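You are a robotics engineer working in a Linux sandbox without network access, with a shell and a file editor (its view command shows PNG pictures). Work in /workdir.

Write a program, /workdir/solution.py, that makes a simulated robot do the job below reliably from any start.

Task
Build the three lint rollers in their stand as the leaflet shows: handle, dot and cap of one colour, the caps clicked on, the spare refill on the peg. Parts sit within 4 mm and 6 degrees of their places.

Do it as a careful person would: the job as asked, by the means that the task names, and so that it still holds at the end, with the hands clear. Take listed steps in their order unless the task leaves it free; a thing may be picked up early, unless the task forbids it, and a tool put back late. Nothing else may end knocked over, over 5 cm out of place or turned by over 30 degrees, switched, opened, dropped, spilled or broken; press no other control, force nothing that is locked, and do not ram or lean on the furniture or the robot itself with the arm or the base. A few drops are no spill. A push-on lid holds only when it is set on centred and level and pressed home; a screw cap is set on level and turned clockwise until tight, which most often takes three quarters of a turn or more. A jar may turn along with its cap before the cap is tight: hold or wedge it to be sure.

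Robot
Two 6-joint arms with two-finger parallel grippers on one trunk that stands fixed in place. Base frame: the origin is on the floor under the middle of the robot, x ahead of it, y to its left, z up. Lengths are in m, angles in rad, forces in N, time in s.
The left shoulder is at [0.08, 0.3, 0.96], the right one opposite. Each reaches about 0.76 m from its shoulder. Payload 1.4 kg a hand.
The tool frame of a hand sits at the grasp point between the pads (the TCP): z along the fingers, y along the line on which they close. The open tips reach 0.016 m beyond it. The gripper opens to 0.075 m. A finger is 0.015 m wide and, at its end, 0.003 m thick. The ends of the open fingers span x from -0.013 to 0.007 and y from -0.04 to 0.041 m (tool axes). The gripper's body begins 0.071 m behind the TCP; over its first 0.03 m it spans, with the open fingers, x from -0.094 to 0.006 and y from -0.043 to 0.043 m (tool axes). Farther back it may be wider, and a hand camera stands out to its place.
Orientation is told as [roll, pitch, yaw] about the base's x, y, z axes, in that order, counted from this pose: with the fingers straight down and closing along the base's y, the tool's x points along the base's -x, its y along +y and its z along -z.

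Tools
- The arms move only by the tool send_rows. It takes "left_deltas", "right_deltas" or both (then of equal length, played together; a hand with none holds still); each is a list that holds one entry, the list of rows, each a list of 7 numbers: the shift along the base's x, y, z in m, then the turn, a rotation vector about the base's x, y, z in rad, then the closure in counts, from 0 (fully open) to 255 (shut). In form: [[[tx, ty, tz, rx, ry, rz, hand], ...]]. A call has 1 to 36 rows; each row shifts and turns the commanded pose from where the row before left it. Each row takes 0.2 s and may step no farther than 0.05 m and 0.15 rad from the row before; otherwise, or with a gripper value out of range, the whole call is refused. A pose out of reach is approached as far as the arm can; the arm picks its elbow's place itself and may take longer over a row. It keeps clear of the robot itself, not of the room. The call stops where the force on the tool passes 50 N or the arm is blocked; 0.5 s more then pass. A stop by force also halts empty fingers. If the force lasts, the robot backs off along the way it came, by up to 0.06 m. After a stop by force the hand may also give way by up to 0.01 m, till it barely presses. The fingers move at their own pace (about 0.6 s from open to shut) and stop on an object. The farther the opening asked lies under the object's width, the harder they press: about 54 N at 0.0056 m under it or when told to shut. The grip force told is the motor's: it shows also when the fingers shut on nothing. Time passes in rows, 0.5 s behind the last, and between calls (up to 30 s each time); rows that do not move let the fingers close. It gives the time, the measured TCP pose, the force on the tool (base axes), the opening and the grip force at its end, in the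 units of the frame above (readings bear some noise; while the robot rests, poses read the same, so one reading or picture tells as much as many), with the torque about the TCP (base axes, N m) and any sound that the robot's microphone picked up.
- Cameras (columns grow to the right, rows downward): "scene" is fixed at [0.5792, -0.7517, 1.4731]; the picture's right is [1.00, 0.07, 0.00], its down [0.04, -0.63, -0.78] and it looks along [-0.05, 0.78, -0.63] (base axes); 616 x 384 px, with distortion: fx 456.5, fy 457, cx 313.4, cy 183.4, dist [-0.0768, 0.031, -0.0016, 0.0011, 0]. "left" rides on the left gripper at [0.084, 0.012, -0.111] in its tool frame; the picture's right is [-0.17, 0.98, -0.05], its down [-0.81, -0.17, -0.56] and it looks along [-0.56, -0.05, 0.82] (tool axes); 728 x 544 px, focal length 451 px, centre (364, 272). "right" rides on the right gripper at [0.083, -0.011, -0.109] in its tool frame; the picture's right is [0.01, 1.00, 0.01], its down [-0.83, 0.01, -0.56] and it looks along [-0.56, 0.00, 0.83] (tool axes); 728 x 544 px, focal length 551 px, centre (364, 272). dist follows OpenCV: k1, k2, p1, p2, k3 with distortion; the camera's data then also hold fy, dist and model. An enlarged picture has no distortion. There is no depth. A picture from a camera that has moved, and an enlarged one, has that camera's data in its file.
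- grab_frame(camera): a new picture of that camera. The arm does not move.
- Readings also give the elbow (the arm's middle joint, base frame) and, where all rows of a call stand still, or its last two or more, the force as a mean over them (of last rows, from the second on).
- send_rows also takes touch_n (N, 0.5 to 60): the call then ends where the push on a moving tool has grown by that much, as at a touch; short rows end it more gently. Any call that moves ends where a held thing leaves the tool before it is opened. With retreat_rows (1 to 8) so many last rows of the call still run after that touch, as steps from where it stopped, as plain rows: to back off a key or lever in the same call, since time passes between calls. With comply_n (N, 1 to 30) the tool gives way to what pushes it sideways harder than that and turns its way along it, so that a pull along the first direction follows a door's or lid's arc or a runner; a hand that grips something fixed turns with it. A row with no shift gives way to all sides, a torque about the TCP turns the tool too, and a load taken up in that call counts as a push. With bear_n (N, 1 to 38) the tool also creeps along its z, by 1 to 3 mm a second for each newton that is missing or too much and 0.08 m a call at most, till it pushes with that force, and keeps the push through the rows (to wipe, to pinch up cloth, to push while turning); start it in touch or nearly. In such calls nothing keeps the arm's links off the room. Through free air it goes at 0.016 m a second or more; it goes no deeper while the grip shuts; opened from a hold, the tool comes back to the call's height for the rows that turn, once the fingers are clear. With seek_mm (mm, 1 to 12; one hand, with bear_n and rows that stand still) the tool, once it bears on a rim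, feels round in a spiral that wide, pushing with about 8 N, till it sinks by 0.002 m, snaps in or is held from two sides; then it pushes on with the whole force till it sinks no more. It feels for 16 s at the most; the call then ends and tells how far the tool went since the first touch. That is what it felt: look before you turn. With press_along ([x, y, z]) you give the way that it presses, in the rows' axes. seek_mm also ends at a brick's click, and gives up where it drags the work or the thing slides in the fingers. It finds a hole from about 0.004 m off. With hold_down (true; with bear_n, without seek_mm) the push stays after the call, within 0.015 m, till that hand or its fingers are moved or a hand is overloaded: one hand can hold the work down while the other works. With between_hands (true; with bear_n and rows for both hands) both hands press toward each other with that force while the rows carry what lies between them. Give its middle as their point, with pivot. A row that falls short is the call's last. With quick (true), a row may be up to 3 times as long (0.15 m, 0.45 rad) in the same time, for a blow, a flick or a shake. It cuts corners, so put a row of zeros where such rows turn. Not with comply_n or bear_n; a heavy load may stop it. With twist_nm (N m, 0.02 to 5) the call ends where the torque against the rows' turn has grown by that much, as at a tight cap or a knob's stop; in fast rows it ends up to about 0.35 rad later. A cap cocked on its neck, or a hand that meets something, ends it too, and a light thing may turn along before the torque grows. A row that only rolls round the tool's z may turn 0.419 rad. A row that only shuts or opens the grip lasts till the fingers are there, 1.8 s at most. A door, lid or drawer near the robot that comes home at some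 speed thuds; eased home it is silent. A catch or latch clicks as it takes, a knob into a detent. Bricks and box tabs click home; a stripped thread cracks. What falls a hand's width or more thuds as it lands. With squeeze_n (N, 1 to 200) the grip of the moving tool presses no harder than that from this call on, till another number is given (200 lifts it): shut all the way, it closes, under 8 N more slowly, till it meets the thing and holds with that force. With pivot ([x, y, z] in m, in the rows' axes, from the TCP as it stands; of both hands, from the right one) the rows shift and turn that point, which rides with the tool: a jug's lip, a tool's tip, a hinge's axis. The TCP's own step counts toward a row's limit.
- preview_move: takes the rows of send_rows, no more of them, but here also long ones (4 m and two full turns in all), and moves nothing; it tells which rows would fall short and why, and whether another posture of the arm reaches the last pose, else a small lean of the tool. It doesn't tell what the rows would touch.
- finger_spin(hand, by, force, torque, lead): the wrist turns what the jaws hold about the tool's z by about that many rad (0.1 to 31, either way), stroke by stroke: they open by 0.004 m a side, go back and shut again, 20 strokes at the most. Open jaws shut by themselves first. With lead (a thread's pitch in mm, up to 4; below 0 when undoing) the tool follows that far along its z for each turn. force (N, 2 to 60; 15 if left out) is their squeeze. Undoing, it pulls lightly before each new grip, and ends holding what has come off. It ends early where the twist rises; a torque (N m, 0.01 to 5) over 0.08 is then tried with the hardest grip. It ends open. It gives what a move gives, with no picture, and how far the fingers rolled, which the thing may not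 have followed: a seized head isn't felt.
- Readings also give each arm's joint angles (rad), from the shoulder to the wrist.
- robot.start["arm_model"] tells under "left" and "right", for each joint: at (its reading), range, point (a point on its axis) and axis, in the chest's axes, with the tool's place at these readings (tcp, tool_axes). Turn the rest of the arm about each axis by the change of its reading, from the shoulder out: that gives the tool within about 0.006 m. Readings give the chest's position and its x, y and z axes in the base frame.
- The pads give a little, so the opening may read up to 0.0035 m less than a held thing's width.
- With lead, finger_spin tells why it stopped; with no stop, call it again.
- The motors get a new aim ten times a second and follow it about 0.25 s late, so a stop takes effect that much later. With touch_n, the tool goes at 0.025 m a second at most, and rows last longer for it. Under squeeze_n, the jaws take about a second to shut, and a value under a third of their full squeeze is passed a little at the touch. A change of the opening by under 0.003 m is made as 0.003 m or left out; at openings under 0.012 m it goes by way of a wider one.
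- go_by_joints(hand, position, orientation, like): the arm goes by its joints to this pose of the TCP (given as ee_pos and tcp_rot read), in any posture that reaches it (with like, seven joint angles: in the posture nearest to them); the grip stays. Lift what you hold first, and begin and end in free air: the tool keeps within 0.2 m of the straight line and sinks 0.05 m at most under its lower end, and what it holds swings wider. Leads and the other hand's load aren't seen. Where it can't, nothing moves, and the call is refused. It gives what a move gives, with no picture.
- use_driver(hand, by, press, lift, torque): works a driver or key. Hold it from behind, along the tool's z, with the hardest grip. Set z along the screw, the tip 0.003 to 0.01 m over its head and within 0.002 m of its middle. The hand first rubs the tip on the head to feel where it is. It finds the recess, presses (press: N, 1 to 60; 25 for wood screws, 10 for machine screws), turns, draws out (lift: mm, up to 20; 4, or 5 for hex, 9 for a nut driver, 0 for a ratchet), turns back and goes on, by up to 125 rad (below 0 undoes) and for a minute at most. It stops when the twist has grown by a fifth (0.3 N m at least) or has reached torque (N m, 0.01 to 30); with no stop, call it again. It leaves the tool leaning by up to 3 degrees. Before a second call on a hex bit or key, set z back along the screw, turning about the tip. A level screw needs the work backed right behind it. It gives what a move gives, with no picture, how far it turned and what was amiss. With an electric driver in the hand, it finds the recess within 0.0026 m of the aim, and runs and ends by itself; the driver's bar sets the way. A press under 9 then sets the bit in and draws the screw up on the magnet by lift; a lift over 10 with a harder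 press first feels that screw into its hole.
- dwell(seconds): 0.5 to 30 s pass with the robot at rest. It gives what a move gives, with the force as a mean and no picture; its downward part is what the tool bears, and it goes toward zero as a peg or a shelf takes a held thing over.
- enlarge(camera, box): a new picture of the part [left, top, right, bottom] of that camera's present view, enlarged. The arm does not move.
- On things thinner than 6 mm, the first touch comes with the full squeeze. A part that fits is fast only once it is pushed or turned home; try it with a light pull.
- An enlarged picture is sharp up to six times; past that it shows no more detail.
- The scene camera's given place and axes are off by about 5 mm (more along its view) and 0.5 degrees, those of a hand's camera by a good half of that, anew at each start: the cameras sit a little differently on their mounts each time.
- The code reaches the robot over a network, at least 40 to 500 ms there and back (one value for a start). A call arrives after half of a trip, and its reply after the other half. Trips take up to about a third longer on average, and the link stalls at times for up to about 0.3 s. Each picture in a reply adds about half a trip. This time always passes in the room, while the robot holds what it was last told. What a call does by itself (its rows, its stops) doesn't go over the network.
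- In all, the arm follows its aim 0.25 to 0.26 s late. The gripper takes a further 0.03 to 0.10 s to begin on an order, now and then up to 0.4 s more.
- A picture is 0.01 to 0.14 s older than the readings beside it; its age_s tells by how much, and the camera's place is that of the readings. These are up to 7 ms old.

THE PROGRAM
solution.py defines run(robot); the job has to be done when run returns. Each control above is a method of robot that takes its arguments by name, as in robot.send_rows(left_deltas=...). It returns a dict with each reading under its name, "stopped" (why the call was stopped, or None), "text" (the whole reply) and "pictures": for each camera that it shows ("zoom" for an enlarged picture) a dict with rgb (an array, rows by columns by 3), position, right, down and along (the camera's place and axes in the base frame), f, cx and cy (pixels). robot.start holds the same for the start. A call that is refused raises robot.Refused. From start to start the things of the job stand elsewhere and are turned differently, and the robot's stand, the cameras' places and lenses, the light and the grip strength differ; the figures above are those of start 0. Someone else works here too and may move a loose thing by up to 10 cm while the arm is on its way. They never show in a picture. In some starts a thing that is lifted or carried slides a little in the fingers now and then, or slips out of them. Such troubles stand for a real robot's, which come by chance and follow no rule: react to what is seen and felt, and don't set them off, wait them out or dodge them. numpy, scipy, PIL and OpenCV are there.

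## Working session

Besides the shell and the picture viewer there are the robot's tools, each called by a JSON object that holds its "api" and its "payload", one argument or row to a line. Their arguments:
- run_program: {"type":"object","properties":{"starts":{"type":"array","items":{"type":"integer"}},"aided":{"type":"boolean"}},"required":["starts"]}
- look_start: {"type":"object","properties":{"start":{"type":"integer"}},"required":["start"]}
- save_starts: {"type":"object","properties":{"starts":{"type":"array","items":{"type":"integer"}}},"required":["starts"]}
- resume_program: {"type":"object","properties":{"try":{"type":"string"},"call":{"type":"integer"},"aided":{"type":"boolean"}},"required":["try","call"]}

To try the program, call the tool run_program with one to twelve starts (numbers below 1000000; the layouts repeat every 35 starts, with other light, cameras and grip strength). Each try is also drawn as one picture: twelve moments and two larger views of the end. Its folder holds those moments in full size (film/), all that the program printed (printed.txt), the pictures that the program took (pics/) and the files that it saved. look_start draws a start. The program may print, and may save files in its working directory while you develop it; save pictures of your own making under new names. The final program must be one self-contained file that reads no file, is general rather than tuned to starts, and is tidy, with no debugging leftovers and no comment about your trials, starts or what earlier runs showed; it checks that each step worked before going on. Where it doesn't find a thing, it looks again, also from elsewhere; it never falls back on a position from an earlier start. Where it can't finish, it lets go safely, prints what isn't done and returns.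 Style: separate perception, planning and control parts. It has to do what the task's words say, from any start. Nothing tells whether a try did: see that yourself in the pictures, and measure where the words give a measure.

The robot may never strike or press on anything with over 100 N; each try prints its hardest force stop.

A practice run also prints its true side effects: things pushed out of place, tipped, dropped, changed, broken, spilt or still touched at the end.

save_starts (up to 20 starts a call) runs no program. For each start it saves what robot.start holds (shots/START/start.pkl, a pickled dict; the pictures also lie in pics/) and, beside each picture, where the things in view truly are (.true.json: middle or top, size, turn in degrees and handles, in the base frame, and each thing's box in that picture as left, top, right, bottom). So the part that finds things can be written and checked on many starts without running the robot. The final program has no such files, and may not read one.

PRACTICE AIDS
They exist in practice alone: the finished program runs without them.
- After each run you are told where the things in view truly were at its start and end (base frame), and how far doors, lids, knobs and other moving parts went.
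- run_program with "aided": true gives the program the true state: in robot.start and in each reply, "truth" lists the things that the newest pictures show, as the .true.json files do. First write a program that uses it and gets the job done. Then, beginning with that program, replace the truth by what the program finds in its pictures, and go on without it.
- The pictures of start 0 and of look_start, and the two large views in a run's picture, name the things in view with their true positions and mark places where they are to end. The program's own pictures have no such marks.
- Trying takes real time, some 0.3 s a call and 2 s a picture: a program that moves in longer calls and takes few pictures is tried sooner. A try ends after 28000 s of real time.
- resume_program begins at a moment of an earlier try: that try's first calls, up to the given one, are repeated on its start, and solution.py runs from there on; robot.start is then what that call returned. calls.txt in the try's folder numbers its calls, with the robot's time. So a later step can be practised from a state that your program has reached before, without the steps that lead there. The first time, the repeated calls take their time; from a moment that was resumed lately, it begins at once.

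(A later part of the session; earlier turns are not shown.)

{"api": "run_program", "payload": {
  "starts": [1,7,10,12,15,4,11,14,18,19,41],
  "aided": true
}}

```text
start 1: the program ran to its end; ended at 1332 s after 486 calls; force stops 0; side effects: none; picture: runs/017_start1/film.png
truly, at the start (base frame, m): orange roller handle middle [0.554, 0.097, 0.765], turned -89.0 degrees; roller drum middle [0.46, -0.414, 0.791], turned -148.0 degrees; lint refill middle [0.363, -0.514, 0.791], turned 54.0 degrees; teal roller handle middle [0.538, 0.014, 0.767], turned -97.0 degrees; roller drum middle [0.52, -0.379, 0.791], turned 122.0 degrees; lint refill middle [0.491, -0.497, 0.791], turned 22.0 degrees; blue roller handle middle [0.555, 0.16, 0.767], turned -97.0 degrees; roller drum middle [0.622, -0.421, 0.791], turned 176.0 degrees; lint refill middle [0.53, -0.449, 0.791], turned 18.0 degrees; lint refill middle [0.645, -0.454, 0.791], turned -89.0 degrees; orange end cap middle [0.412, -0.309, 0.749], turned -31.0 degrees; teal end cap middle [0.487, -0.072, 0.749], turned -78.0 degrees; blue end cap middle [0.483, -0.144, 0.749], turned -46.0 degrees; roller parts board middle [0.537, -0.168, 0.751], turned -97.0 degrees; roller stand middle [0.566, -0.172, 0.769], turned -97.0 degrees; label middle [0.604, 0.312, 0.811], turned -97.0 degrees
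truly, at the end (base frame, m): orange roller handle middle [0.582, -0.07, 0.856], turned -80.0 degrees; lint refill middle [0.56, -0.274, 0.802], turned 81.0 degrees; teal roller handle middle [0.575, -0.138, 0.856], turned -68.0 degrees; lint refill middle [0.576, -0.137, 0.9], turned -5.0 degrees; blue roller handle middle [0.567, -0.206, 0.856], turned -118.0 degrees; lint refill middle [0.568, -0.206, 0.9], turned 40.0 degrees; lint refill middle [0.583, -0.07, 0.9], turned -59.0 degrees; orange end cap middle [0.582, -0.07, 0.958], turned -76.0 degrees; teal end cap middle [0.575, -0.138, 0.958], turned -86.0 degrees; blue end cap middle [0.567, -0.206, 0.958], turned -54.0 degrees; label middle [0.604, 0.312, 0.811], turned -97.0 degrees; roller stand middle [0.566, -0.171, 0.769], turned -97.0 degrees; roller parts board middle [0.537, -0.168, 0.751], turned -97.0 degrees; label feeder middle [0.659, 0.306, 0.773], turned -97.0 degrees

start 7: the program ran to its end; ended at 1290 s after 467 calls; force stops 0; side effects: none; picture: runs/017_start7/film.png
truly, at the start (base frame, m): orange roller handle middle [0.532, 0.172, 0.768], turned -89.0 degrees; roller drum middle [0.732, -0.289, 0.786], turned -164.0 degrees; lint refill middle [0.481, -0.331, 0.792], turned 166.0 degrees; teal roller handle middle [0.534, 0.1, 0.768], turned -89.0 degrees; roller drum middle [0.45, -0.423, 0.792], turned 118.0 degrees; lint refill middle [0.544, -0.401, 0.792], turned 76.0 degrees; blue roller handle middle [0.546, 0.234, 0.766], turned -96.0 degrees; roller drum middle [0.618, -0.251, 0.792], turned 106.0 degrees; lint refill middle [0.538, -0.249, 0.792], turned 15.0 degrees; lint refill middle [0.652, -0.352, 0.792], turned 66.0 degrees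; orange end cap middle [0.456, 0.039, 0.751], turned 102.0 degrees; teal end cap middle [0.665, -0.179, 0.751], turned 87.0 degrees; blue end cap middle [0.454, -0.075, 0.751], turned -151.0 degrees; folded blue t-shirt middle [0.574, -0.582, 0.767]; folded blue t-shirt middle [0.569, -0.575, 0.747]; roller parts board middle [0.558, -0.078, 0.753], turned -89.0 degrees
truly, at the end (base frame, m): orange roller handle middle [0.59, 0.024, 0.856], turned -73.0 degrees; lint refill middle [0.594, -0.178, 0.803], turned 159.0 degrees; teal roller handle middle [0.592, -0.043, 0.856], turned -92.0 degrees; lint refill middle [0.593, -0.111, 0.9], turned 115.0 degrees; blue roller handle middle [0.593, -0.111, 0.856], turned -107.0 degrees; lint refill middle [0.59, 0.023, 0.9], turned 38.0 degrees; lint refill middle [0.592, -0.043, 0.9], turned 104.0 degrees; orange end cap middle [0.59, 0.024, 0.957], turned 94.0 degrees; teal end cap middle [0.592, -0.043, 0.957], turned 101.0 degrees; blue end cap middle [0.593, -0.111, 0.957], turned -150.0 degrees; label middle [0.557, 0.407, 0.813], turned -89.0 degrees; label feeder middle [0.612, 0.408, 0.775], turned -89.0 degrees

start 10: the program ran to its end; ended at 1305 s after 461 calls; force stops 0; side effects: none; picture: runs/017_start10/film.png
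truly, at the start (base frame, m): orange roller handle middle [0.566, 0.075, 0.778], turned -94.0 degrees; roller drum middle [0.513, -0.348, 0.801], turned 113.0 degrees; lint refill middle [0.519, -0.272, 0.801], turned 44.0 degrees; teal roller handle middle [0.571, 0.146, 0.778], turned -94.0 degrees; roller drum middle [0.633, -0.282, 0.801], turned 67.0 degrees; lint refill middle [0.466, -0.427, 0.801], turned -129.0 degrees; blue roller handle middle [0.576, 0.217, 0.778], turned -94.0 degrees; roller drum middle [0.719, -0.466, 0.795], turned 78.0 degrees; lint refill middle [0.586, -0.415, 0.801], turned 53.0 degrees; lint refill middle [0.731, -0.326, 0.798], turned 79.0 degrees; orange end cap middle [0.721, -0.191, 0.76], turned -64.0 degrees; teal end cap middle [0.475, -0.104, 0.761], turned 7.0 degrees; blue end cap middle [0.477, 0.03, 0.761], turned 18.0 degrees; folded blue t-shirt middle [0.533, -0.597, 0.777]; folded blue t-shirt middle [0.527, -0.592, 0.757]; label middle [0.619, 0.38, 0.823], turned -94.0 degrees
truly, at the end (base frame, m): orange roller handle middle [0.615, -0.006, 0.864], turned -111.0 degrees; lint refill middle [0.606, -0.139, 0.908], turned 87.0 degrees; teal roller handle middle [0.61, -0.072, 0.864], turned -64.0 degrees; roller drum middle [0.615, -0.006, 0.908], turned 133.0 degrees; lint refill middle [0.602, -0.205, 0.812], turned -40.0 degrees; blue roller handle middle [0.605, -0.139, 0.864], turned -109.0 degrees; lint refill middle [0.61, -0.072, 0.908], turned 86.0 degrees; lint refill middle [0.614, -0.006, 0.908], turned 86.0 degrees; orange end cap middle [0.721, -0.191, 0.76], turned -64.0 degrees; teal end cap middle [0.61, -0.072, 0.964], turned 21.0 degrees; blue end cap middle [0.605, -0.139, 0.964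], turned 10.0 degrees; label middle [0.619, 0.38, 0.823], turned -94.0 degrees

start 12: the program ran to its end; ended at 1294 s after 471 calls; force stops 0; side effects: none; picture: runs/017_start12/film.png
truly, at the start (base frame, m): orange roller handle middle [0.527, 0.087, 0.778], turned -91.0 degrees; roller drum middle [0.652, -0.378, 0.801], turned 33.0 degrees; lint refill middle [0.419, -0.376, 0.801], turned 60.0 degrees; teal roller handle middle [0.529, 0.161, 0.778], turned -91.0 degrees; roller drum middle [0.442, -0.262, 0.801], turned -50.0 degrees; lint refill middle [0.552, -0.288, 0.801], turned -123.0 degrees; blue roller handle middle [0.53, 0.235, 0.778], turned -91.0 degrees; roller drum middle [0.497, -0.378, 0.801], turned -160.0 degrees; lint refill middle [0.589, -0.358, 0.801], turned -33.0 degrees; lint refill middle [0.542, -0.442, 0.801], turned -52.0 degrees; orange end cap middle [0.654, -0.139, 0.76], turned -22.0 degrees; teal end cap middle [0.481, -0.097, 0.76], turned 12.0 degrees; blue end cap middle [0.493, -0.016, 0.76], turned 22.0 degrees; folded blue t-shirt middle [0.559, -0.6, 0.775]; folded blue t-shirt middle [0.552, -0.594, 0.756]; roller parts board middle [0.545, -0.096, 0.762], turned -91.0 degrees
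truly, at the end (base frame, m): orange roller handle middle [0.581, 0.007, 0.867], turned -63.0 degrees; lint refill middle [0.578, -0.2, 0.813], turned 59.0 degrees; teal roller handle middle [0.58, -0.062, 0.867], turned -82.0 degrees; lint refill middle [0.579, -0.133, 0.912], turned -110.0 degrees; blue roller handle middle [0.579, -0.132, 0.867], turned -131.0 degrees; lint refill middle [0.58, -0.063, 0.912], turned -48.0 degrees; lint refill middle [0.582, 0.007, 0.912], turned -47.0 degrees; orange end cap middle [0.581, 0.007, 0.971], turned -66.0 degrees; teal end cap middle [0.58, -0.062, 0.971], turned 35.0 degrees; blue end cap middle [0.578, -0.132, 0.971], turned 14.0 degrees; label middle [0.564, 0.388, 0.822], turned -91.0 degrees; label feeder middle [0.619, 0.387, 0.784], turned -91.0 degrees; roller stand middle [0.575, -0.097, 0.78], turned -91.0 degrees; roller parts board middle [0.545, -0.096, 0.762], turned -91.0 degrees

start 15: the program ran to its end; ended at 1464 s after 464 calls; force stops 0; side effects: none; picture: runs/017_start15/film.png
truly, at the start (base frame, m): orange roller handle middle [0.485, 0.241, 0.765], turned -84.0 degrees; roller drum middle [0.605, -0.345, 0.789], turned -125.0 degrees; lint refill middle [0.475, -0.234, 0.789], turned 93.0 degrees; teal roller handle middle [0.492, 0.168, 0.765], turned -84.0 degrees; roller drum middle [0.732, -0.257, 0.783], turned -1.0 degrees; lint refill middle [0.531, -0.279, 0.789], turned -126.0 degrees; blue roller handle middle [0.477, 0.314, 0.765], turned -84.0 degrees; roller drum middle [0.668, -0.327, 0.789], turned 97.0 degrees; lint refill middle [0.58, -0.236, 0.789], turned 39.0 degrees; lint refill middle [0.482, -0.342, 0.789], turned -23.0 degrees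; orange end cap middle [0.714, -0.147, 0.745], turned 89.0 degrees; teal end cap middle [0.448, -0.026, 0.748], turned -152.0 degrees; blue end cap middle [0.448, 0.06, 0.748], turned -96.0 degrees; roller parts board middle [0.532, -0.011, 0.75], turned -84.0 degrees; roller stand middle [0.562, -0.008, 0.767], turned -84.0 degrees; label middle [0.491, 0.473, 0.809], turned -84.0 degrees
truly, at the end (base frame, m): orange roller handle middle [0.556, 0.096, 0.854], turned -68.0 degrees; lint refill middle [0.556, 0.094, 0.899], turned 129.0 degrees; teal roller handle middle [0.563, 0.027, 0.854], turned -75.0 degrees; lint refill middle [0.562, 0.027, 0.899], turned -148.0 degrees; blue roller handle middle [0.57, -0.041, 0.854], turned -120.0 degrees; lint refill middle [0.571, -0.041, 0.899], turned 58.0 degrees; lint refill middle [0.578, -0.11, 0.801], turned 81.0 degrees; orange end cap middle [0.556, 0.096, 0.957], turned 120.0 degrees; teal end cap middle [0.563, 0.027, 0.957], turned -152.0 degrees; blue end cap middle [0.57, -0.041, 0.957], turned -105.0 degrees; label middle [0.491, 0.473, 0.809], turned -84.0 degrees; label feeder middle [0.546, 0.478, 0.771], turned -84.0 degrees

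start 4: the program ran to its end; ended at 2269 s after 730 calls; force stops 0; side effects: refill on the floor; refill was dropped, not set down; picture: runs/017_start4/film.png
truly, at the start (base frame, m): orange roller handle middle [0.53, 0.069, 0.764], turned -96.0 degrees; roller drum middle [0.621, -0.471, 0.787], turned 92.0 degrees; lint refill middle [0.379, -0.405, 0.787], turned 60.0 degrees; teal roller handle middle [0.538, 0.14, 0.764], turned -96.0 degrees; roller drum middle [0.505, -0.345, 0.787], turned -87.0 degrees; lint refill middle [0.385, -0.332, 0.787], turned -103.0 degrees; blue roller handle middle [0.546, 0.211, 0.764], turned -96.0 degrees; roller drum middle [0.605, -0.365, 0.787], turned 59.0 degrees; lint refill middle [0.517, -0.419, 0.787], turned -140.0 degrees; lint refill middle [0.6, -0.435, 0.787], turned 173.0 degrees; orange end cap middle [0.445, -0.249, 0.747], turned 142.0 degrees; teal end cap middle [0.45, -0.083, 0.747], turned -174.0 degrees; blue end cap middle [0.44, 0.017, 0.747], turned -5.0 degrees; dispatch carton front flap middle [0.246, -0.744, 0.718], turned to 6.0 degrees (shut -90.0, open 60.0); folded blue t-shirt middle [0.55, -0.612, 0.762]; folded blue t-shirt middle [0.543, -0.606, 0.743]
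truly, at the end (base frame, m): orange roller handle middle [0.576, -0.012, 0.85], turned -53.0 degrees; lint refill middle [0.559, -0.145, 0.894], turned 23.0 degrees; teal roller handle middle [0.568, -0.079, 0.85], turned -91.0 degrees; lint refill middle [0.575, -0.011, 0.894], turned -72.0 degrees; blue roller handle middle [0.56, -0.145, 0.85], turned -128.0 degrees; lint refill middle [0.568, -0.079, 0.894], turned -157.0 degrees; lint refill middle [0.182, -0.271, 0.016], turned -92.0 degrees; orange end cap middle [0.576, -0.012, 0.95], turned 111.0 degrees; teal end cap middle [0.568, -0.079, 0.95], turned -174.0 degrees; blue end cap middle [0.56, -0.145, 0.95], turned -28.0 degrees; label middle [0.595, 0.372, 0.809], turned -96.0 degrees; roller stand middle [0.559, -0.111, 0.766], turned -97.0 degrees
truly, parts that move: dispatch carton front flap turns from -90 (shut) to 60 (open) degrees: 6 at the start, 6 to 6 on the way, 6 at the end

start 11: the program ran to its end; ended at 1251 s after 461 calls; force stops 0; side effects: none; picture: runs/017_start11/film.png
truly, at the start (base frame, m): orange roller handle middle [0.4, 0.171, 0.772], turned -83.0 degrees; roller drum middle [0.381, -0.178, 0.795], turned 78.0 degrees; lint refill middle [0.552, -0.338, 0.795], turned 170.0 degrees; teal roller handle middle [0.391, 0.241, 0.772], turned -83.0 degrees; roller drum middle [0.406, -0.263, 0.795], turned -34.0 degrees; lint refill middle [0.636, -0.22, 0.792], turned 84.0 degrees; blue roller handle middle [0.388, 0.319, 0.77], turned -78.0 degrees; roller drum middle [0.526, -0.193, 0.795], turned 88.0 degrees; lint refill middle [0.35, -0.35, 0.795], turned 78.0 degrees; lint refill middle [0.492, -0.317, 0.795], turned 122.0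 degrees; orange end cap middle [0.361, 0.006, 0.756], turned 136.0 degrees; teal end cap middle [0.331, -0.104, 0.756], turned -144.0 degrees; blue end cap middle [0.364, 0.087, 0.756], turned -136.0 degrees; label middle [0.394, 0.484, 0.818], turned -83.0 degrees; folded blue t-shirt middle [0.498, -0.492, 0.772]; folded blue t-shirt middle [0.492, -0.486, 0.752]
truly, at the end (base frame, m): orange roller handle middle [0.46, 0.102, 0.857], turned -69.0 degrees; lint refill middle [0.469, 0.036, 0.9], turned -116.0 degrees; teal roller handle middle [0.468, 0.037, 0.857], turned -98.0 degrees; lint refill middle [0.46, 0.101, 0.9], turned 93.0 degrees; blue roller handle middle [0.475, -0.028, 0.857], turned -116.0 degrees; lint refill middle [0.483, -0.093, 0.806], turned 85.0 degrees; lint refill middle [0.475, -0.028, 0.9], turned -153.0 degrees; orange end cap middle [0.46, 0.102, 0.956], turned 151.0 degrees; teal end cap middle [0.468, 0.037, 0.956], turned -113.0 degrees; blue end cap middle [0.475, -0.028, 0.956], turned -151.0 degrees; label middle [0.394, 0.484, 0.818], turned -83.0 degrees; label feeder middle [0.448, 0.49, 0.78], turned -83.0 degrees; folded blue t-shirt middle [0.498, -0.492, 0.772]; folded blue t-shirt middle [0.492, -0.486, 0.752]; lint roller leaflet middle [0.697, 0.286, 0.875], turned -85.0 degrees

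start 14: the program ran to its end; ended at 1285 s after 460 calls; force stops 0; side effects: none; picture: runs/017_start14/film.png
truly, at the start (base frame, m): orange roller handle middle [0.425, 0.284, 0.76], turned -90.0 degrees; roller drum middle [0.332, -0.219, 0.783], turned 22.0 degrees; lint refill middle [0.427, -0.369, 0.783], turned -108.0 degrees; teal roller handle middle [0.426, 0.144, 0.76], turned -90.0 degrees; roller drum middle [0.412, -0.292, 0.783], turned 87.0 degrees; lint refill middle [0.32, -0.365, 0.783], turned -100.0 degrees; blue roller handle middle [0.425, 0.214, 0.76], turned -90.0 degrees; roller drum middle [0.342, -0.265, 0.783], turned -24.0 degrees; lint refill middle [0.472, -0.276, 0.783], turned -55.0 degrees; lint refill middle [0.553, -0.366, 0.783], turned 126.0 degrees; orange end cap middle [0.354, 0.084, 0.744], turned -123.0 degrees; teal end cap middle [0.575, -0.073, 0.744], turned 121.0 degrees; blue end cap middle [0.348, -0.036, 0.744], turned 33.0 degrees; roller parts board middle [0.447, -0.029, 0.746], turned -90.0 degrees; roller stand middle [0.475, -0.029, 0.763], turned -90.0 degrees; label feeder middle [0.508, 0.457, 0.768], turned -90.0 degrees
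truly, at the end (base frame, m): orange roller handle middle [0.478, 0.069, 0.845], turned -79.0 degrees; lint refill middle [0.479, -0.062, 0.887], turned -2.0 degrees; teal roller handle middle [0.479, 0.004, 0.845], turned -81.0 degrees; lint refill middle [0.48, -0.126, 0.794], turned 59.0 degrees; blue roller handle middle [0.479, -0.061, 0.845], turned -107.0 degrees; lint refill middle [0.478, 0.003, 0.887], turned 42.0 degrees; lint refill middle [0.477, 0.07, 0.887], turned -151.0 degrees; orange end cap middle [0.478, 0.069, 0.943], turned -77.0 degrees; teal end cap middle [0.479, 0.004, 0.943], turned 113.0 degrees; blue end cap middle [0.479, -0.061, 0.943], turned 25.0 degrees; label middle [0.453, 0.456, 0.806], turned -90.0 degrees; label feeder middle [0.508, 0.457, 0.768], turned -90.0 degrees; folded blue t-shirt middle [0.488, -0.523, 0.76]; folded blue t-shirt middle [0.482, -0.517, 0.74]; roller stand middle [0.475, -0.029, 0.762], turned -90.0 degrees; roller parts board middle [0.447, -0.029, 0.746], turned -90.0 degrees

start 18: the program ran to its end; ended at 1681 s after 614 calls; force stops 0; side effects: none; picture: runs/017_start18/film.png
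truly, at the start (base frame, m): orange roller handle middle [0.424, 0.219, 0.765], turned -87.0 degrees; roller drum middle [0.347, -0.24, 0.788], turned 66.0 degrees; lint refill middle [0.418, -0.336, 0.788], turned -165.0 degrees; teal roller handle middle [0.428, 0.149, 0.765], turned -87.0 degrees; roller drum middle [0.641, -0.372, 0.782], turned 56.0 degrees; lint refill middle [0.367, -0.37, 0.788], turned -29.0 degrees; blue roller handle middle [0.421, 0.29, 0.765], turned -87.0 degrees; roller drum middle [0.495, -0.332, 0.788], turned -174.0 degrees; lint refill middle [0.632, -0.218, 0.785], turned -124.0 degrees; lint refill middle [0.446, -0.245, 0.788], turned -20.0 degrees; orange end cap middle [0.327, -0.148, 0.748], turned -162.0 degrees; teal end cap middle [0.36, 0.089, 0.748], turned -156.0 degrees; blue end cap middle [0.404, -0.022, 0.748], turned 15.0 degrees; folded blue t-shirt middle [0.512, -0.519, 0.764]; folded blue t-shirt middle [0.505, -0.514, 0.745]; roller parts board middle [0.456, -0.024, 0.75], turned -87.0 degrees
truly, at the end (base frame, m): orange roller handle middle [0.484, 0.076, 0.85], turned -145.0 degrees; lint refill middle [0.491, -0.054, 0.893], turned 174.0 degrees; teal roller handle middle [0.487, 0.01, 0.85], turned -92.0 degrees; lint refill middle [0.494, -0.121, 0.799], turned -21.0 degrees; blue roller handle middle [0.491, -0.055, 0.85], turned -126.0 degrees; lint refill middle [0.484, 0.076, 0.893], turned -129.0 degrees; lint refill middle [0.487, 0.01, 0.893], turned 40.0 degrees; orange end cap middle [0.484, 0.076, 0.949], turned -87.0 degrees; teal end cap middle [0.487, 0.01, 0.949], turned -172.0 degrees; blue end cap middle [0.491, -0.055, 0.949], turned 15.0 degrees; label middle [0.443, 0.461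, 0.811], turned -87.0 degrees; label feeder middle [0.498, 0.463, 0.773], turned -87.0 degrees; folded blue t-shirt middle [0.512, -0.519, 0.764]; folded blue t-shirt middle [0.505, -0.514, 0.745]

start 19: the program ran to its end; ended at 1624 s after 581 calls; force stops 0; side effects: none; picture: runs/017_start19/film.png
truly, at the start (base frame, m): orange roller handle middle [0.533, 0.138, 0.764], turned -94.0 degrees; roller drum middle [0.491, -0.326, 0.788], turned -121.0 degrees; lint refill middle [0.388, -0.428, 0.788], turned 164.0 degrees; teal roller handle middle [0.528, 0.063, 0.764], turned -94.0 degrees; roller drum middle [0.655, -0.361, 0.788], turned 130.0 degrees; lint refill middle [0.474, -0.46, 0.788], turned -56.0 degrees; blue roller handle middle [0.55, 0.199, 0.762], turned -103.0 degrees; roller drum middle [0.666, -0.448, 0.788], turned -171.0 degrees; lint refill middle [0.56, -0.442, 0.788], turned -80.0 degrees; lint refill middle [0.6, -0.333, 0.788], turned 55.0 degrees; orange end cap middle [0.472, -0.142, 0.746], turned 103.0 degrees; teal end cap middle [0.461, -0.083, 0.746], turned 89.0 degrees; blue end cap middle [0.46, 0.004, 0.746], turned 86.0 degrees; folded blue t-shirt middle [0.479, -0.614, 0.761]; label middle [0.58, 0.362, 0.808], turned -94.0 degrees; folded blue t-shirt middle [0.473, -0.608, 0.742]
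truly, at the end (base frame, m): orange roller handle middle [0.578, -0.02, 0.854], turned -73.0 degrees; lint refill middle [0.563, -0.228, 0.8], turned 156.0 degrees; teal roller handle middle [0.573, -0.089, 0.854], turned -90.0 degrees; lint refill middle [0.569, -0.159, 0.899], turned -48.0 degrees; blue roller handle middle [0.569, -0.159, 0.854], turned -113.0 degrees; roller drum middle [0.578, -0.019, 0.899], turned -119.0 degrees; lint refill middle [0.574, -0.087, 0.899], turned -87.0 degrees; lint refill middle [0.577, -0.019, 0.899], turned 56.0 degrees; orange end cap middle [0.578, -0.02, 0.958], turned 65.0 degrees; teal end cap middle [0.573, -0.089, 0.958], turned 88.0 degrees; blue end cap middle [0.569, -0.159, 0.958], turned 71.0 degrees; label middle [0.58, 0.362, 0.808], turned -94.0 degrees; label feeder middle [0.634, 0.358, 0.77], turned -94.0 degrees; roller stand middle [0.566, -0.123, 0.766], turned -94.0 degrees; roller parts board middle [0.536, -0.121, 0.748], turned -94.0 degrees

start 41: the program ran to its end; ended at 1313 s after 457 calls; force stops 0; side effects: none; picture: runs/017_start41/film.png
truly, at the start (base frame, m): orange roller handle middle [0.499, 0.257, 0.772], turned -94.0 degrees; roller drum middle [0.533, -0.285, 0.796], turned 106.0 degrees; lint refill middle [0.489, -0.342, 0.796], turned -38.0 degrees; teal roller handle middle [0.494, 0.183, 0.772], turned -94.0 degrees; roller drum middle [0.61, -0.263, 0.796], turned 97.0 degrees; lint refill middle [0.543, -0.21, 0.796], turned -77.0 degrees; blue roller handle middle [0.508, 0.324, 0.769], turned -100.0 degrees; roller drum middle [0.468, -0.27, 0.796], turned 49.0 degrees; lint refill middle [0.458, -0.21, 0.796], turned -160.0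 degrees; lint refill middle [0.627, -0.317, 0.796], turned 104.0 degrees; orange end cap middle [0.389, -0.071, 0.754], turned 56.0 degrees; teal end cap middle [0.394, 0.044, 0.754], turned -126.0 degrees; blue end cap middle [0.445, 0.107, 0.754], turned 31.0 degrees; folded blue t-shirt middle [0.457, -0.507, 0.769]; folded blue t-shirt middle [0.451, -0.502, 0.75]; roller parts board middle [0.501, -0.003, 0.756], turned -94.0 degrees
truly, at the end (base frame, m): orange roller handle middle [0.544, 0.099, 0.862], turned -78.0 degrees; lint refill middle [0.529, -0.108, 0.808], turned 6.0 degrees; teal roller handle middle [0.539, 0.03, 0.862], turned -66.0 degrees; lint refill middle [0.533, -0.041, 0.907], turned -69.0 degrees; blue roller handle middle [0.533, -0.04, 0.862], turned -111.0 degrees; lint refill middle [0.545, 0.098, 0.907], turned -128.0 degrees; lint refill middle [0.539, 0.03, 0.907], turned 128.0 degrees; orange end cap middle [0.544, 0.099, 0.966], turned 85.0 degrees; teal end cap middle [0.539, 0.029, 0.966], turned -156.0 degrees; blue end cap middle [0.533, -0.04, 0.966], turned 24.0 degrees; label middle [0.548, 0.48, 0.816], turned -94.0 degrees; folded blue t-shirt middle [0.457, -0.507, 0.769]; folded blue t-shirt middle [0.451, -0.502, 0.75]; label feeder middle [0.603, 0.476, 0.777], turned -94.0 degrees
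```

```bash
cd /workdir && cp -r dev/src dev/src_017 && cat dev/sm.sh dev/sh.sh && dev/sm.sh runs/017_*
```

```text
#!/bin/bash
for d in "$@"; do echo "== $d notin $(grep -c NOTIN $d/out.txt) snaps $(grep -c 'snap' $d/out.txt) $(grep END $d/out.txt)"; grep -E "FAILED|PRINT|NOPATH|NOVIEW|FAR|CRASH|!!|NONE|press_again|put_away|let_go|  search" $d/out.txt | grep -v -E "None snap|All parts" | tail -n +2 | cut -c1-130 | awk '!s[$0]++' | head -25; done
#!/bin/bash
awk -F'[][ ]' -v a=$2 -v b=$3 '$2>=a && $2<=b' /workdir/runs/$1/out.txt | cut -c1-${5:-150} | grep -v -E "${4:-view (left|right)|settle}" | awk '!s[$0]++' | tr -s ' '
== runs/017_start1 notin 0 snaps 3 [486 1332s] END real 1516 cpu 83 done 13 MB 239
== runs/017_start10 notin 0 snaps 2 [461 1305s] END real 1486 cpu 139 done 12 MB 247
[342 980s]   plan NONE
[342 980s] PRINT the left cap: no way was found to bring its part there
[342 980s] FAILED the left cap
[448 1258s]   plan NONE
[448 1258s] PRINT the left cap: no way was found to bring its part there
[448 1258s] FAILED the left cap
[454 1279s]   plan NONE
[454 1279s] PRINT the left cap: no way was found to bring its part there
[454 1279s] FAILED the left cap
[461 1305s] PRINT Not done: the left cap
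== runs/017_start11 notin 0 snaps 3 [461 1251s] END real 1485 cpu 87 done 13 MB 247
== runs/017_start12 notin 0 snaps 3 [471 1294s] END real 1456 cpu 80 done 13 MB 244
== runs/017_start14 notin 0 snaps 3 [460 1285s] END real 1467 cpu 85 done 13 MB 232
== runs/017_start15 notin 0 snaps 3 [464 1464s] END real 1608 cpu 76 done 13 MB 230
[356 1130s] !! stopped in row 10 (right hand): the arm was blocked; the commanded pose is now the measured one snap
[360 1138s] PRINT the left cap: the right arm stopped (stopped in row 10 (right hand): the arm was blocked; the commanded pose is 
[362 1148s]     travel right 1 [ -6.1  -3.4 -16.6] FAR
== runs/017_start18 notin 0 snaps 3 [614 1680s] END real 1823 cpu 132 done 13 MB 238
[181 565s]   NOPATH left [ 1.05   0.712  1.383  0.072  1.529 -0.077]
[270 859s]   NOPATH left [ 0.93   0.927  1.081  0.056  1.552 -0.057]
[348 1103s]     travel left 5 [-106.9 -250.1 -235.3] FAR
[424 1243s] PRINT the left cap: it does not go in
[426 1252s]     travel left 3 [-109.7 -241.8 -105.8] FAR
[432 1263s]   NOVIEW right
[457 1295s]   NOVIEW right
[460 1299s]   NOVIEW right
[485 1337s]   NOVIEW right
[488 1340s]   NOVIEW right
[495 1350s] PRINT the left cap: it does not go in
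[496 1351s]     travel left 2 [-138.6 -276.2  -34.2] FAR
== runs/017_start19 notin 0 snaps 3 [581 1624s] END real 1891 cpu 140 done 13 MB 395
[88 287s] PRINT the left handle: a refill is no longer where it was
[88 287s]   search 
[420 1206s] PRINT the left cap: the cap is not seen between the fingers
[427 1229s] PRINT the left cap: a cap is no longer where it was
[427 1229s]   search 
== runs/017_start4 notin 0 snaps 3 [730 2269s] END real 2465 cpu 440 done 12 MB 407
[273 786s] PRINT the right drum: the drum has slid in the fingers
[281 818s] PRINT the right drum: a refill is no longer where it was
[281 818s]   search 
[341 1015s] !! None thud
[373 1138s]   NOPATH left [ 0.529  0.483  1.476 -0.044  1.569  0.047]
[548 1620s]   search 
[604 1793s] PRINT the spare refill: its part is nowhere to be seen
[604 1793s] FAILED the spare refill
[609 1841s]   search 
[664 2005s] PRINT the spare refill: its part is nowhere to be seen
[664 2005s] FAILED the spare refill
[669 2053s]   search 
[724 2216s] PRINT the spare refill: its part is nowhere to be seen
[724 2216s] FAILED the spare refill
[730 2269s] PRINT Not done: the spare refill
== runs/017_start41 notin 0 snaps 3 [457 1313s] END real 1524 cpu 81 done 13 MB 235
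== runs/017_start7 notin 0 snaps 3 [467 1290s] END real 1484 cpu 73 done 13 MB 252
[31 103s]   search 
```

```bash
cd /workdir && dev/sh.sh 017_start4 255 350
```

```text
[258 750s] slide [2.7 0.2 7.3] F [-3.1, 0.4, -0.1]
[259 750s] pic right r4
[262 758s] close 0.0336 31.8
[263 763s] slide [-2.3 1.5 -9.3] F [-4.6, 0.6, -2.8]
[264 763s] pic right MISS d13:0.53
[264 763s] pic right MISS d13:0.52
[264 763s] plan d13 right cost 0.1 take None put 0.1 pitch 42 h 32 rel 0.002 GOAL
[265 770s] travel right 2 [-0.8 -0.5 -5.5]
[266 770s] pic right MISS d13:0.47
[266 770s] line_up 
[267 774s] travel left 1 [ 0.7 -0.6 3.9]
[268 774s] pic left h9 r1 d5 d6 d13 MISS r4:0.18 MOVED d13:8.4mm,6.7d err [5.8 3.4]
[269 777s] slide [-1.1 -1.6 -2.1] F [-1.2, 0.1, -2.9]
[270 777s] pic left h9 r1 d5 d6 d13 MISS r4:0.18 err [6.2 2.2]
[271 783s] travel left 1 [-1.1 -0. -1.7]
[272 783s] pic left h9 r1 r2 r3 d5 d6 MISS r4:0.26
[272 783s] offset [ -2.7 -0.7 114.3] sunk -11.3
[273 786s] slide [-0.2 0.2 0.9] F [2.0, -0.1, -0.4]
[273 786s] PRINT the right drum: the drum has slid in the fingers
[273 786s] is_there r4
[275 801s] travel left 4 [-0.2 1.2 1.2]
[276 801s] pic left r1 r2 r3 MISS r4:0.20
[277 809s] travel right 2 [ 0.8 -0.3 4.1]
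[278 814s] travel left 1 [ 0.2 -0.7 -2. ]
[279 814s] pic left r1 r2 MISS r4:0.12
[280 818s] travel left 1 [ 0.5 -1.3 -1.2]
[281 818s] pic left r1 r2 MISS r4:0.09
[281 818s] PRINT the right drum: a refill is no longer where it was
[281 818s] search 
[283 829s] travel left 2 [-0.7 2.2 2.7]
[284 837s] travel left 1 [-0.4 0.1 -1.9]
[285 837s] pic left s0 h9 r1 r2 r3 c11
[286 840s] travel left 1 [ 1.3 -0.4 0.2]
[287 840s] pic left s0 h9 r1 r2 r3 c11
[288 846s] travel left 1 [-0.4 -0.9 2.9]
[289 846s] pic left s0 h8 h9 r1 r2 r3 d5 c11
[290 854s] travel left 1 [ 0.6 0.1 -2.7]
[291 854s] pic scene h9 r1 r2 r3 d5 d6 c11
[291 854s] found s0[ 0.57 -0.108 0.741] r1[ 0.529 -0.415 0.789] r2[ 0.397 -0.33 0.788] r3[ 0.391 -0.402 0.788] c10[0.449 0.02 0.747] c11[ 0.457
[292 872s] travel left 1 [ 0.7 0.9 -0.3]
[293 872s] pic left h9 r1 r2 r3 d5
[294 876s] travel left 1 [-0.7 0.8 -3.7]
[295 876s] pic left s0 h8 h9 r1 r2 r3 d5 c11
[296 880s] travel left 1 [-0.4 -0.5 4. ]
[297 880s] pic left h9 r1 r2 r3 d5
[298 884s] travel left 1 [-0.5 -0.1 -1.9]
[299 884s] pic left s0 r1 r2 r3 c11
[300 889s] travel left 1 [ 0.9 -1.5 2.7]
[301 889s] pic left s0 h7 h8 h9 r2 r3 d5 c10 c11 c12
[302 894s] travel left 1 [-1.9 0.8 -0.8]
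[303 894s] pic left s0 h7 h8 h9 r1 d5 d6 c11
[304 899s] travel left 1 [ 1.2 -0.2 1.4]
[305 899s] pic left s0 h7 h9 r1 r2 d6 c10 c11 c12
[306 904s] travel left 1 [-0.2 1. -2.4]
[307 904s] pic left s0 h7 r1 d5 d6 c10 c11 c12
[308 908s] travel left 1 [-1. -0.5 0.6]
[309 908s] pic left s0 h8 h9 c10 c12
[310 912s] travel left 1 [ 2.7 -1. 0.7]
[311 912s] pic left s0 h7 h8 h9 d5 d6 c10 c12
[312 916s] travel left 1 [-1.2 1.8 0.8]
[313 916s] pic left s0 h7 h8 d5 d6 c10
[314 922s] travel left 1 [ 0.8 -0.5 -1.9]
[315 922s] pic scene s0 h8 h9 r1 r2 r3 d5 d6 d13 c11 MOVED d13:7.5mm,7.0d err [ 0.2 -1.7]
[316 922s] pic scene s0 h7 h8 h9 r1 r2 r3 d5 d6 c10 c11 c12
[317 922s] pic scene s0 h7 d6 c10 c12
[317 922s] found s0[ 0.57 -0.108 0.741] r1[ 0.529 -0.416 0.789] r2[ 0.397 -0.33 0.788] r3[ 0.391 -0.402 0.788] c10[0.449 0.02 0.748] c11[ 0.457
[319 962s] travel left 1 [0.2 0.3 3.3]
[320 962s] pic left h9 r1 d5
[321 967s] travel left 1 [-2.4 1.3 -3.3]
[322 967s] pic left s0 h9 r1 r2 r3 c11
[323 972s] travel left 1 [ 1.9 -2. 4. ]
[324 972s] pic left r1 r2 r3
[325 976s] travel left 1 [-0.1 1.4 -2.7]
[326 976s] pic left r1 r2 r3 d13 c11 MOVED d13:2.7mm,5.1d err [-0.4 1.1]
[327 981s] travel left 1 [-2.5 -1.1 -1.5]
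[328 981s] pic left s0 h9 r1 r2 r3 c11 c12
[329 985s] travel left 1 [ 0.6 -0.8 -1. ]
[330 985s] pic left s0 h7 h8 h9 r1 d5 d6 c11 c12
[331 990s] travel left 1 [1.5 1.2 2.4]
[332 990s] pic left s0 h7 h9 r2 r3 d6 c10 c11 c12
[333 995s] travel left 1 [-0.6 -0.5 0.9]
[334 995s] pic left s0 h8 h9 d5 c10 c12
[335 1000s] travel left 1 [ 0.1 0.7 -1.2]
[336 1000s] pic left s0 h7 h8 d5 d6
[337 1005s] travel left 1 [ 0.2 -1.8 0.6]
[338 1005s] pic left s0
[339 1010s] travel left 1 [0.3 1. 0. ]
[340 1010s] pic left s0 h7 h8 d6 c10
[341 1015s] !! None thud
[341 1015s] travel left 1 [ 0.2 -1. 0.3]
[342 1015s] pic scene h9 r1 r2 r3 d5 d13 c11 err [-1.2 0.5]
[343 1015s] pic scene s0 h7 h8 h9 r1 r2 r3 d5 d6 c10 c11 c12
[344 1015s] pic scene s0 h7 h8 d6 c10
[344 1015s] found s0[ 0.57 -0.108 0.741] r1[ 0.529 -0.416 0.789] r2[ 0.397 -0.33 0.788] r3[ 0.391 -0.402 0.788] c10[0.449 0.02 0.748] c11[ 0.45
[344 1015s] plan d13 right cost 0.4 take None put 0.4 pitch 42 h 33 rel 0.002 GOAL
[345 1052s] travel right 1 [-1.3 0.7 -0.7]
[346 1052s] pic right d13 MOVED d13:1.6mm,3.6d
[346 1052s] line_up 
[347 1060s] travel left 1 [-0.4 2.2 0.4]
[348 1060s] pic left h9 r1 d5 d6 d13 err [-1.1 0.8]
[349 1063s] slide [-0.1 0.7 -1.3] F [-3.2, -1.8, -3.0]
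[350 1063s] pic left h9 r1 d5 d6 d13 err [-0.3 0.1]
```

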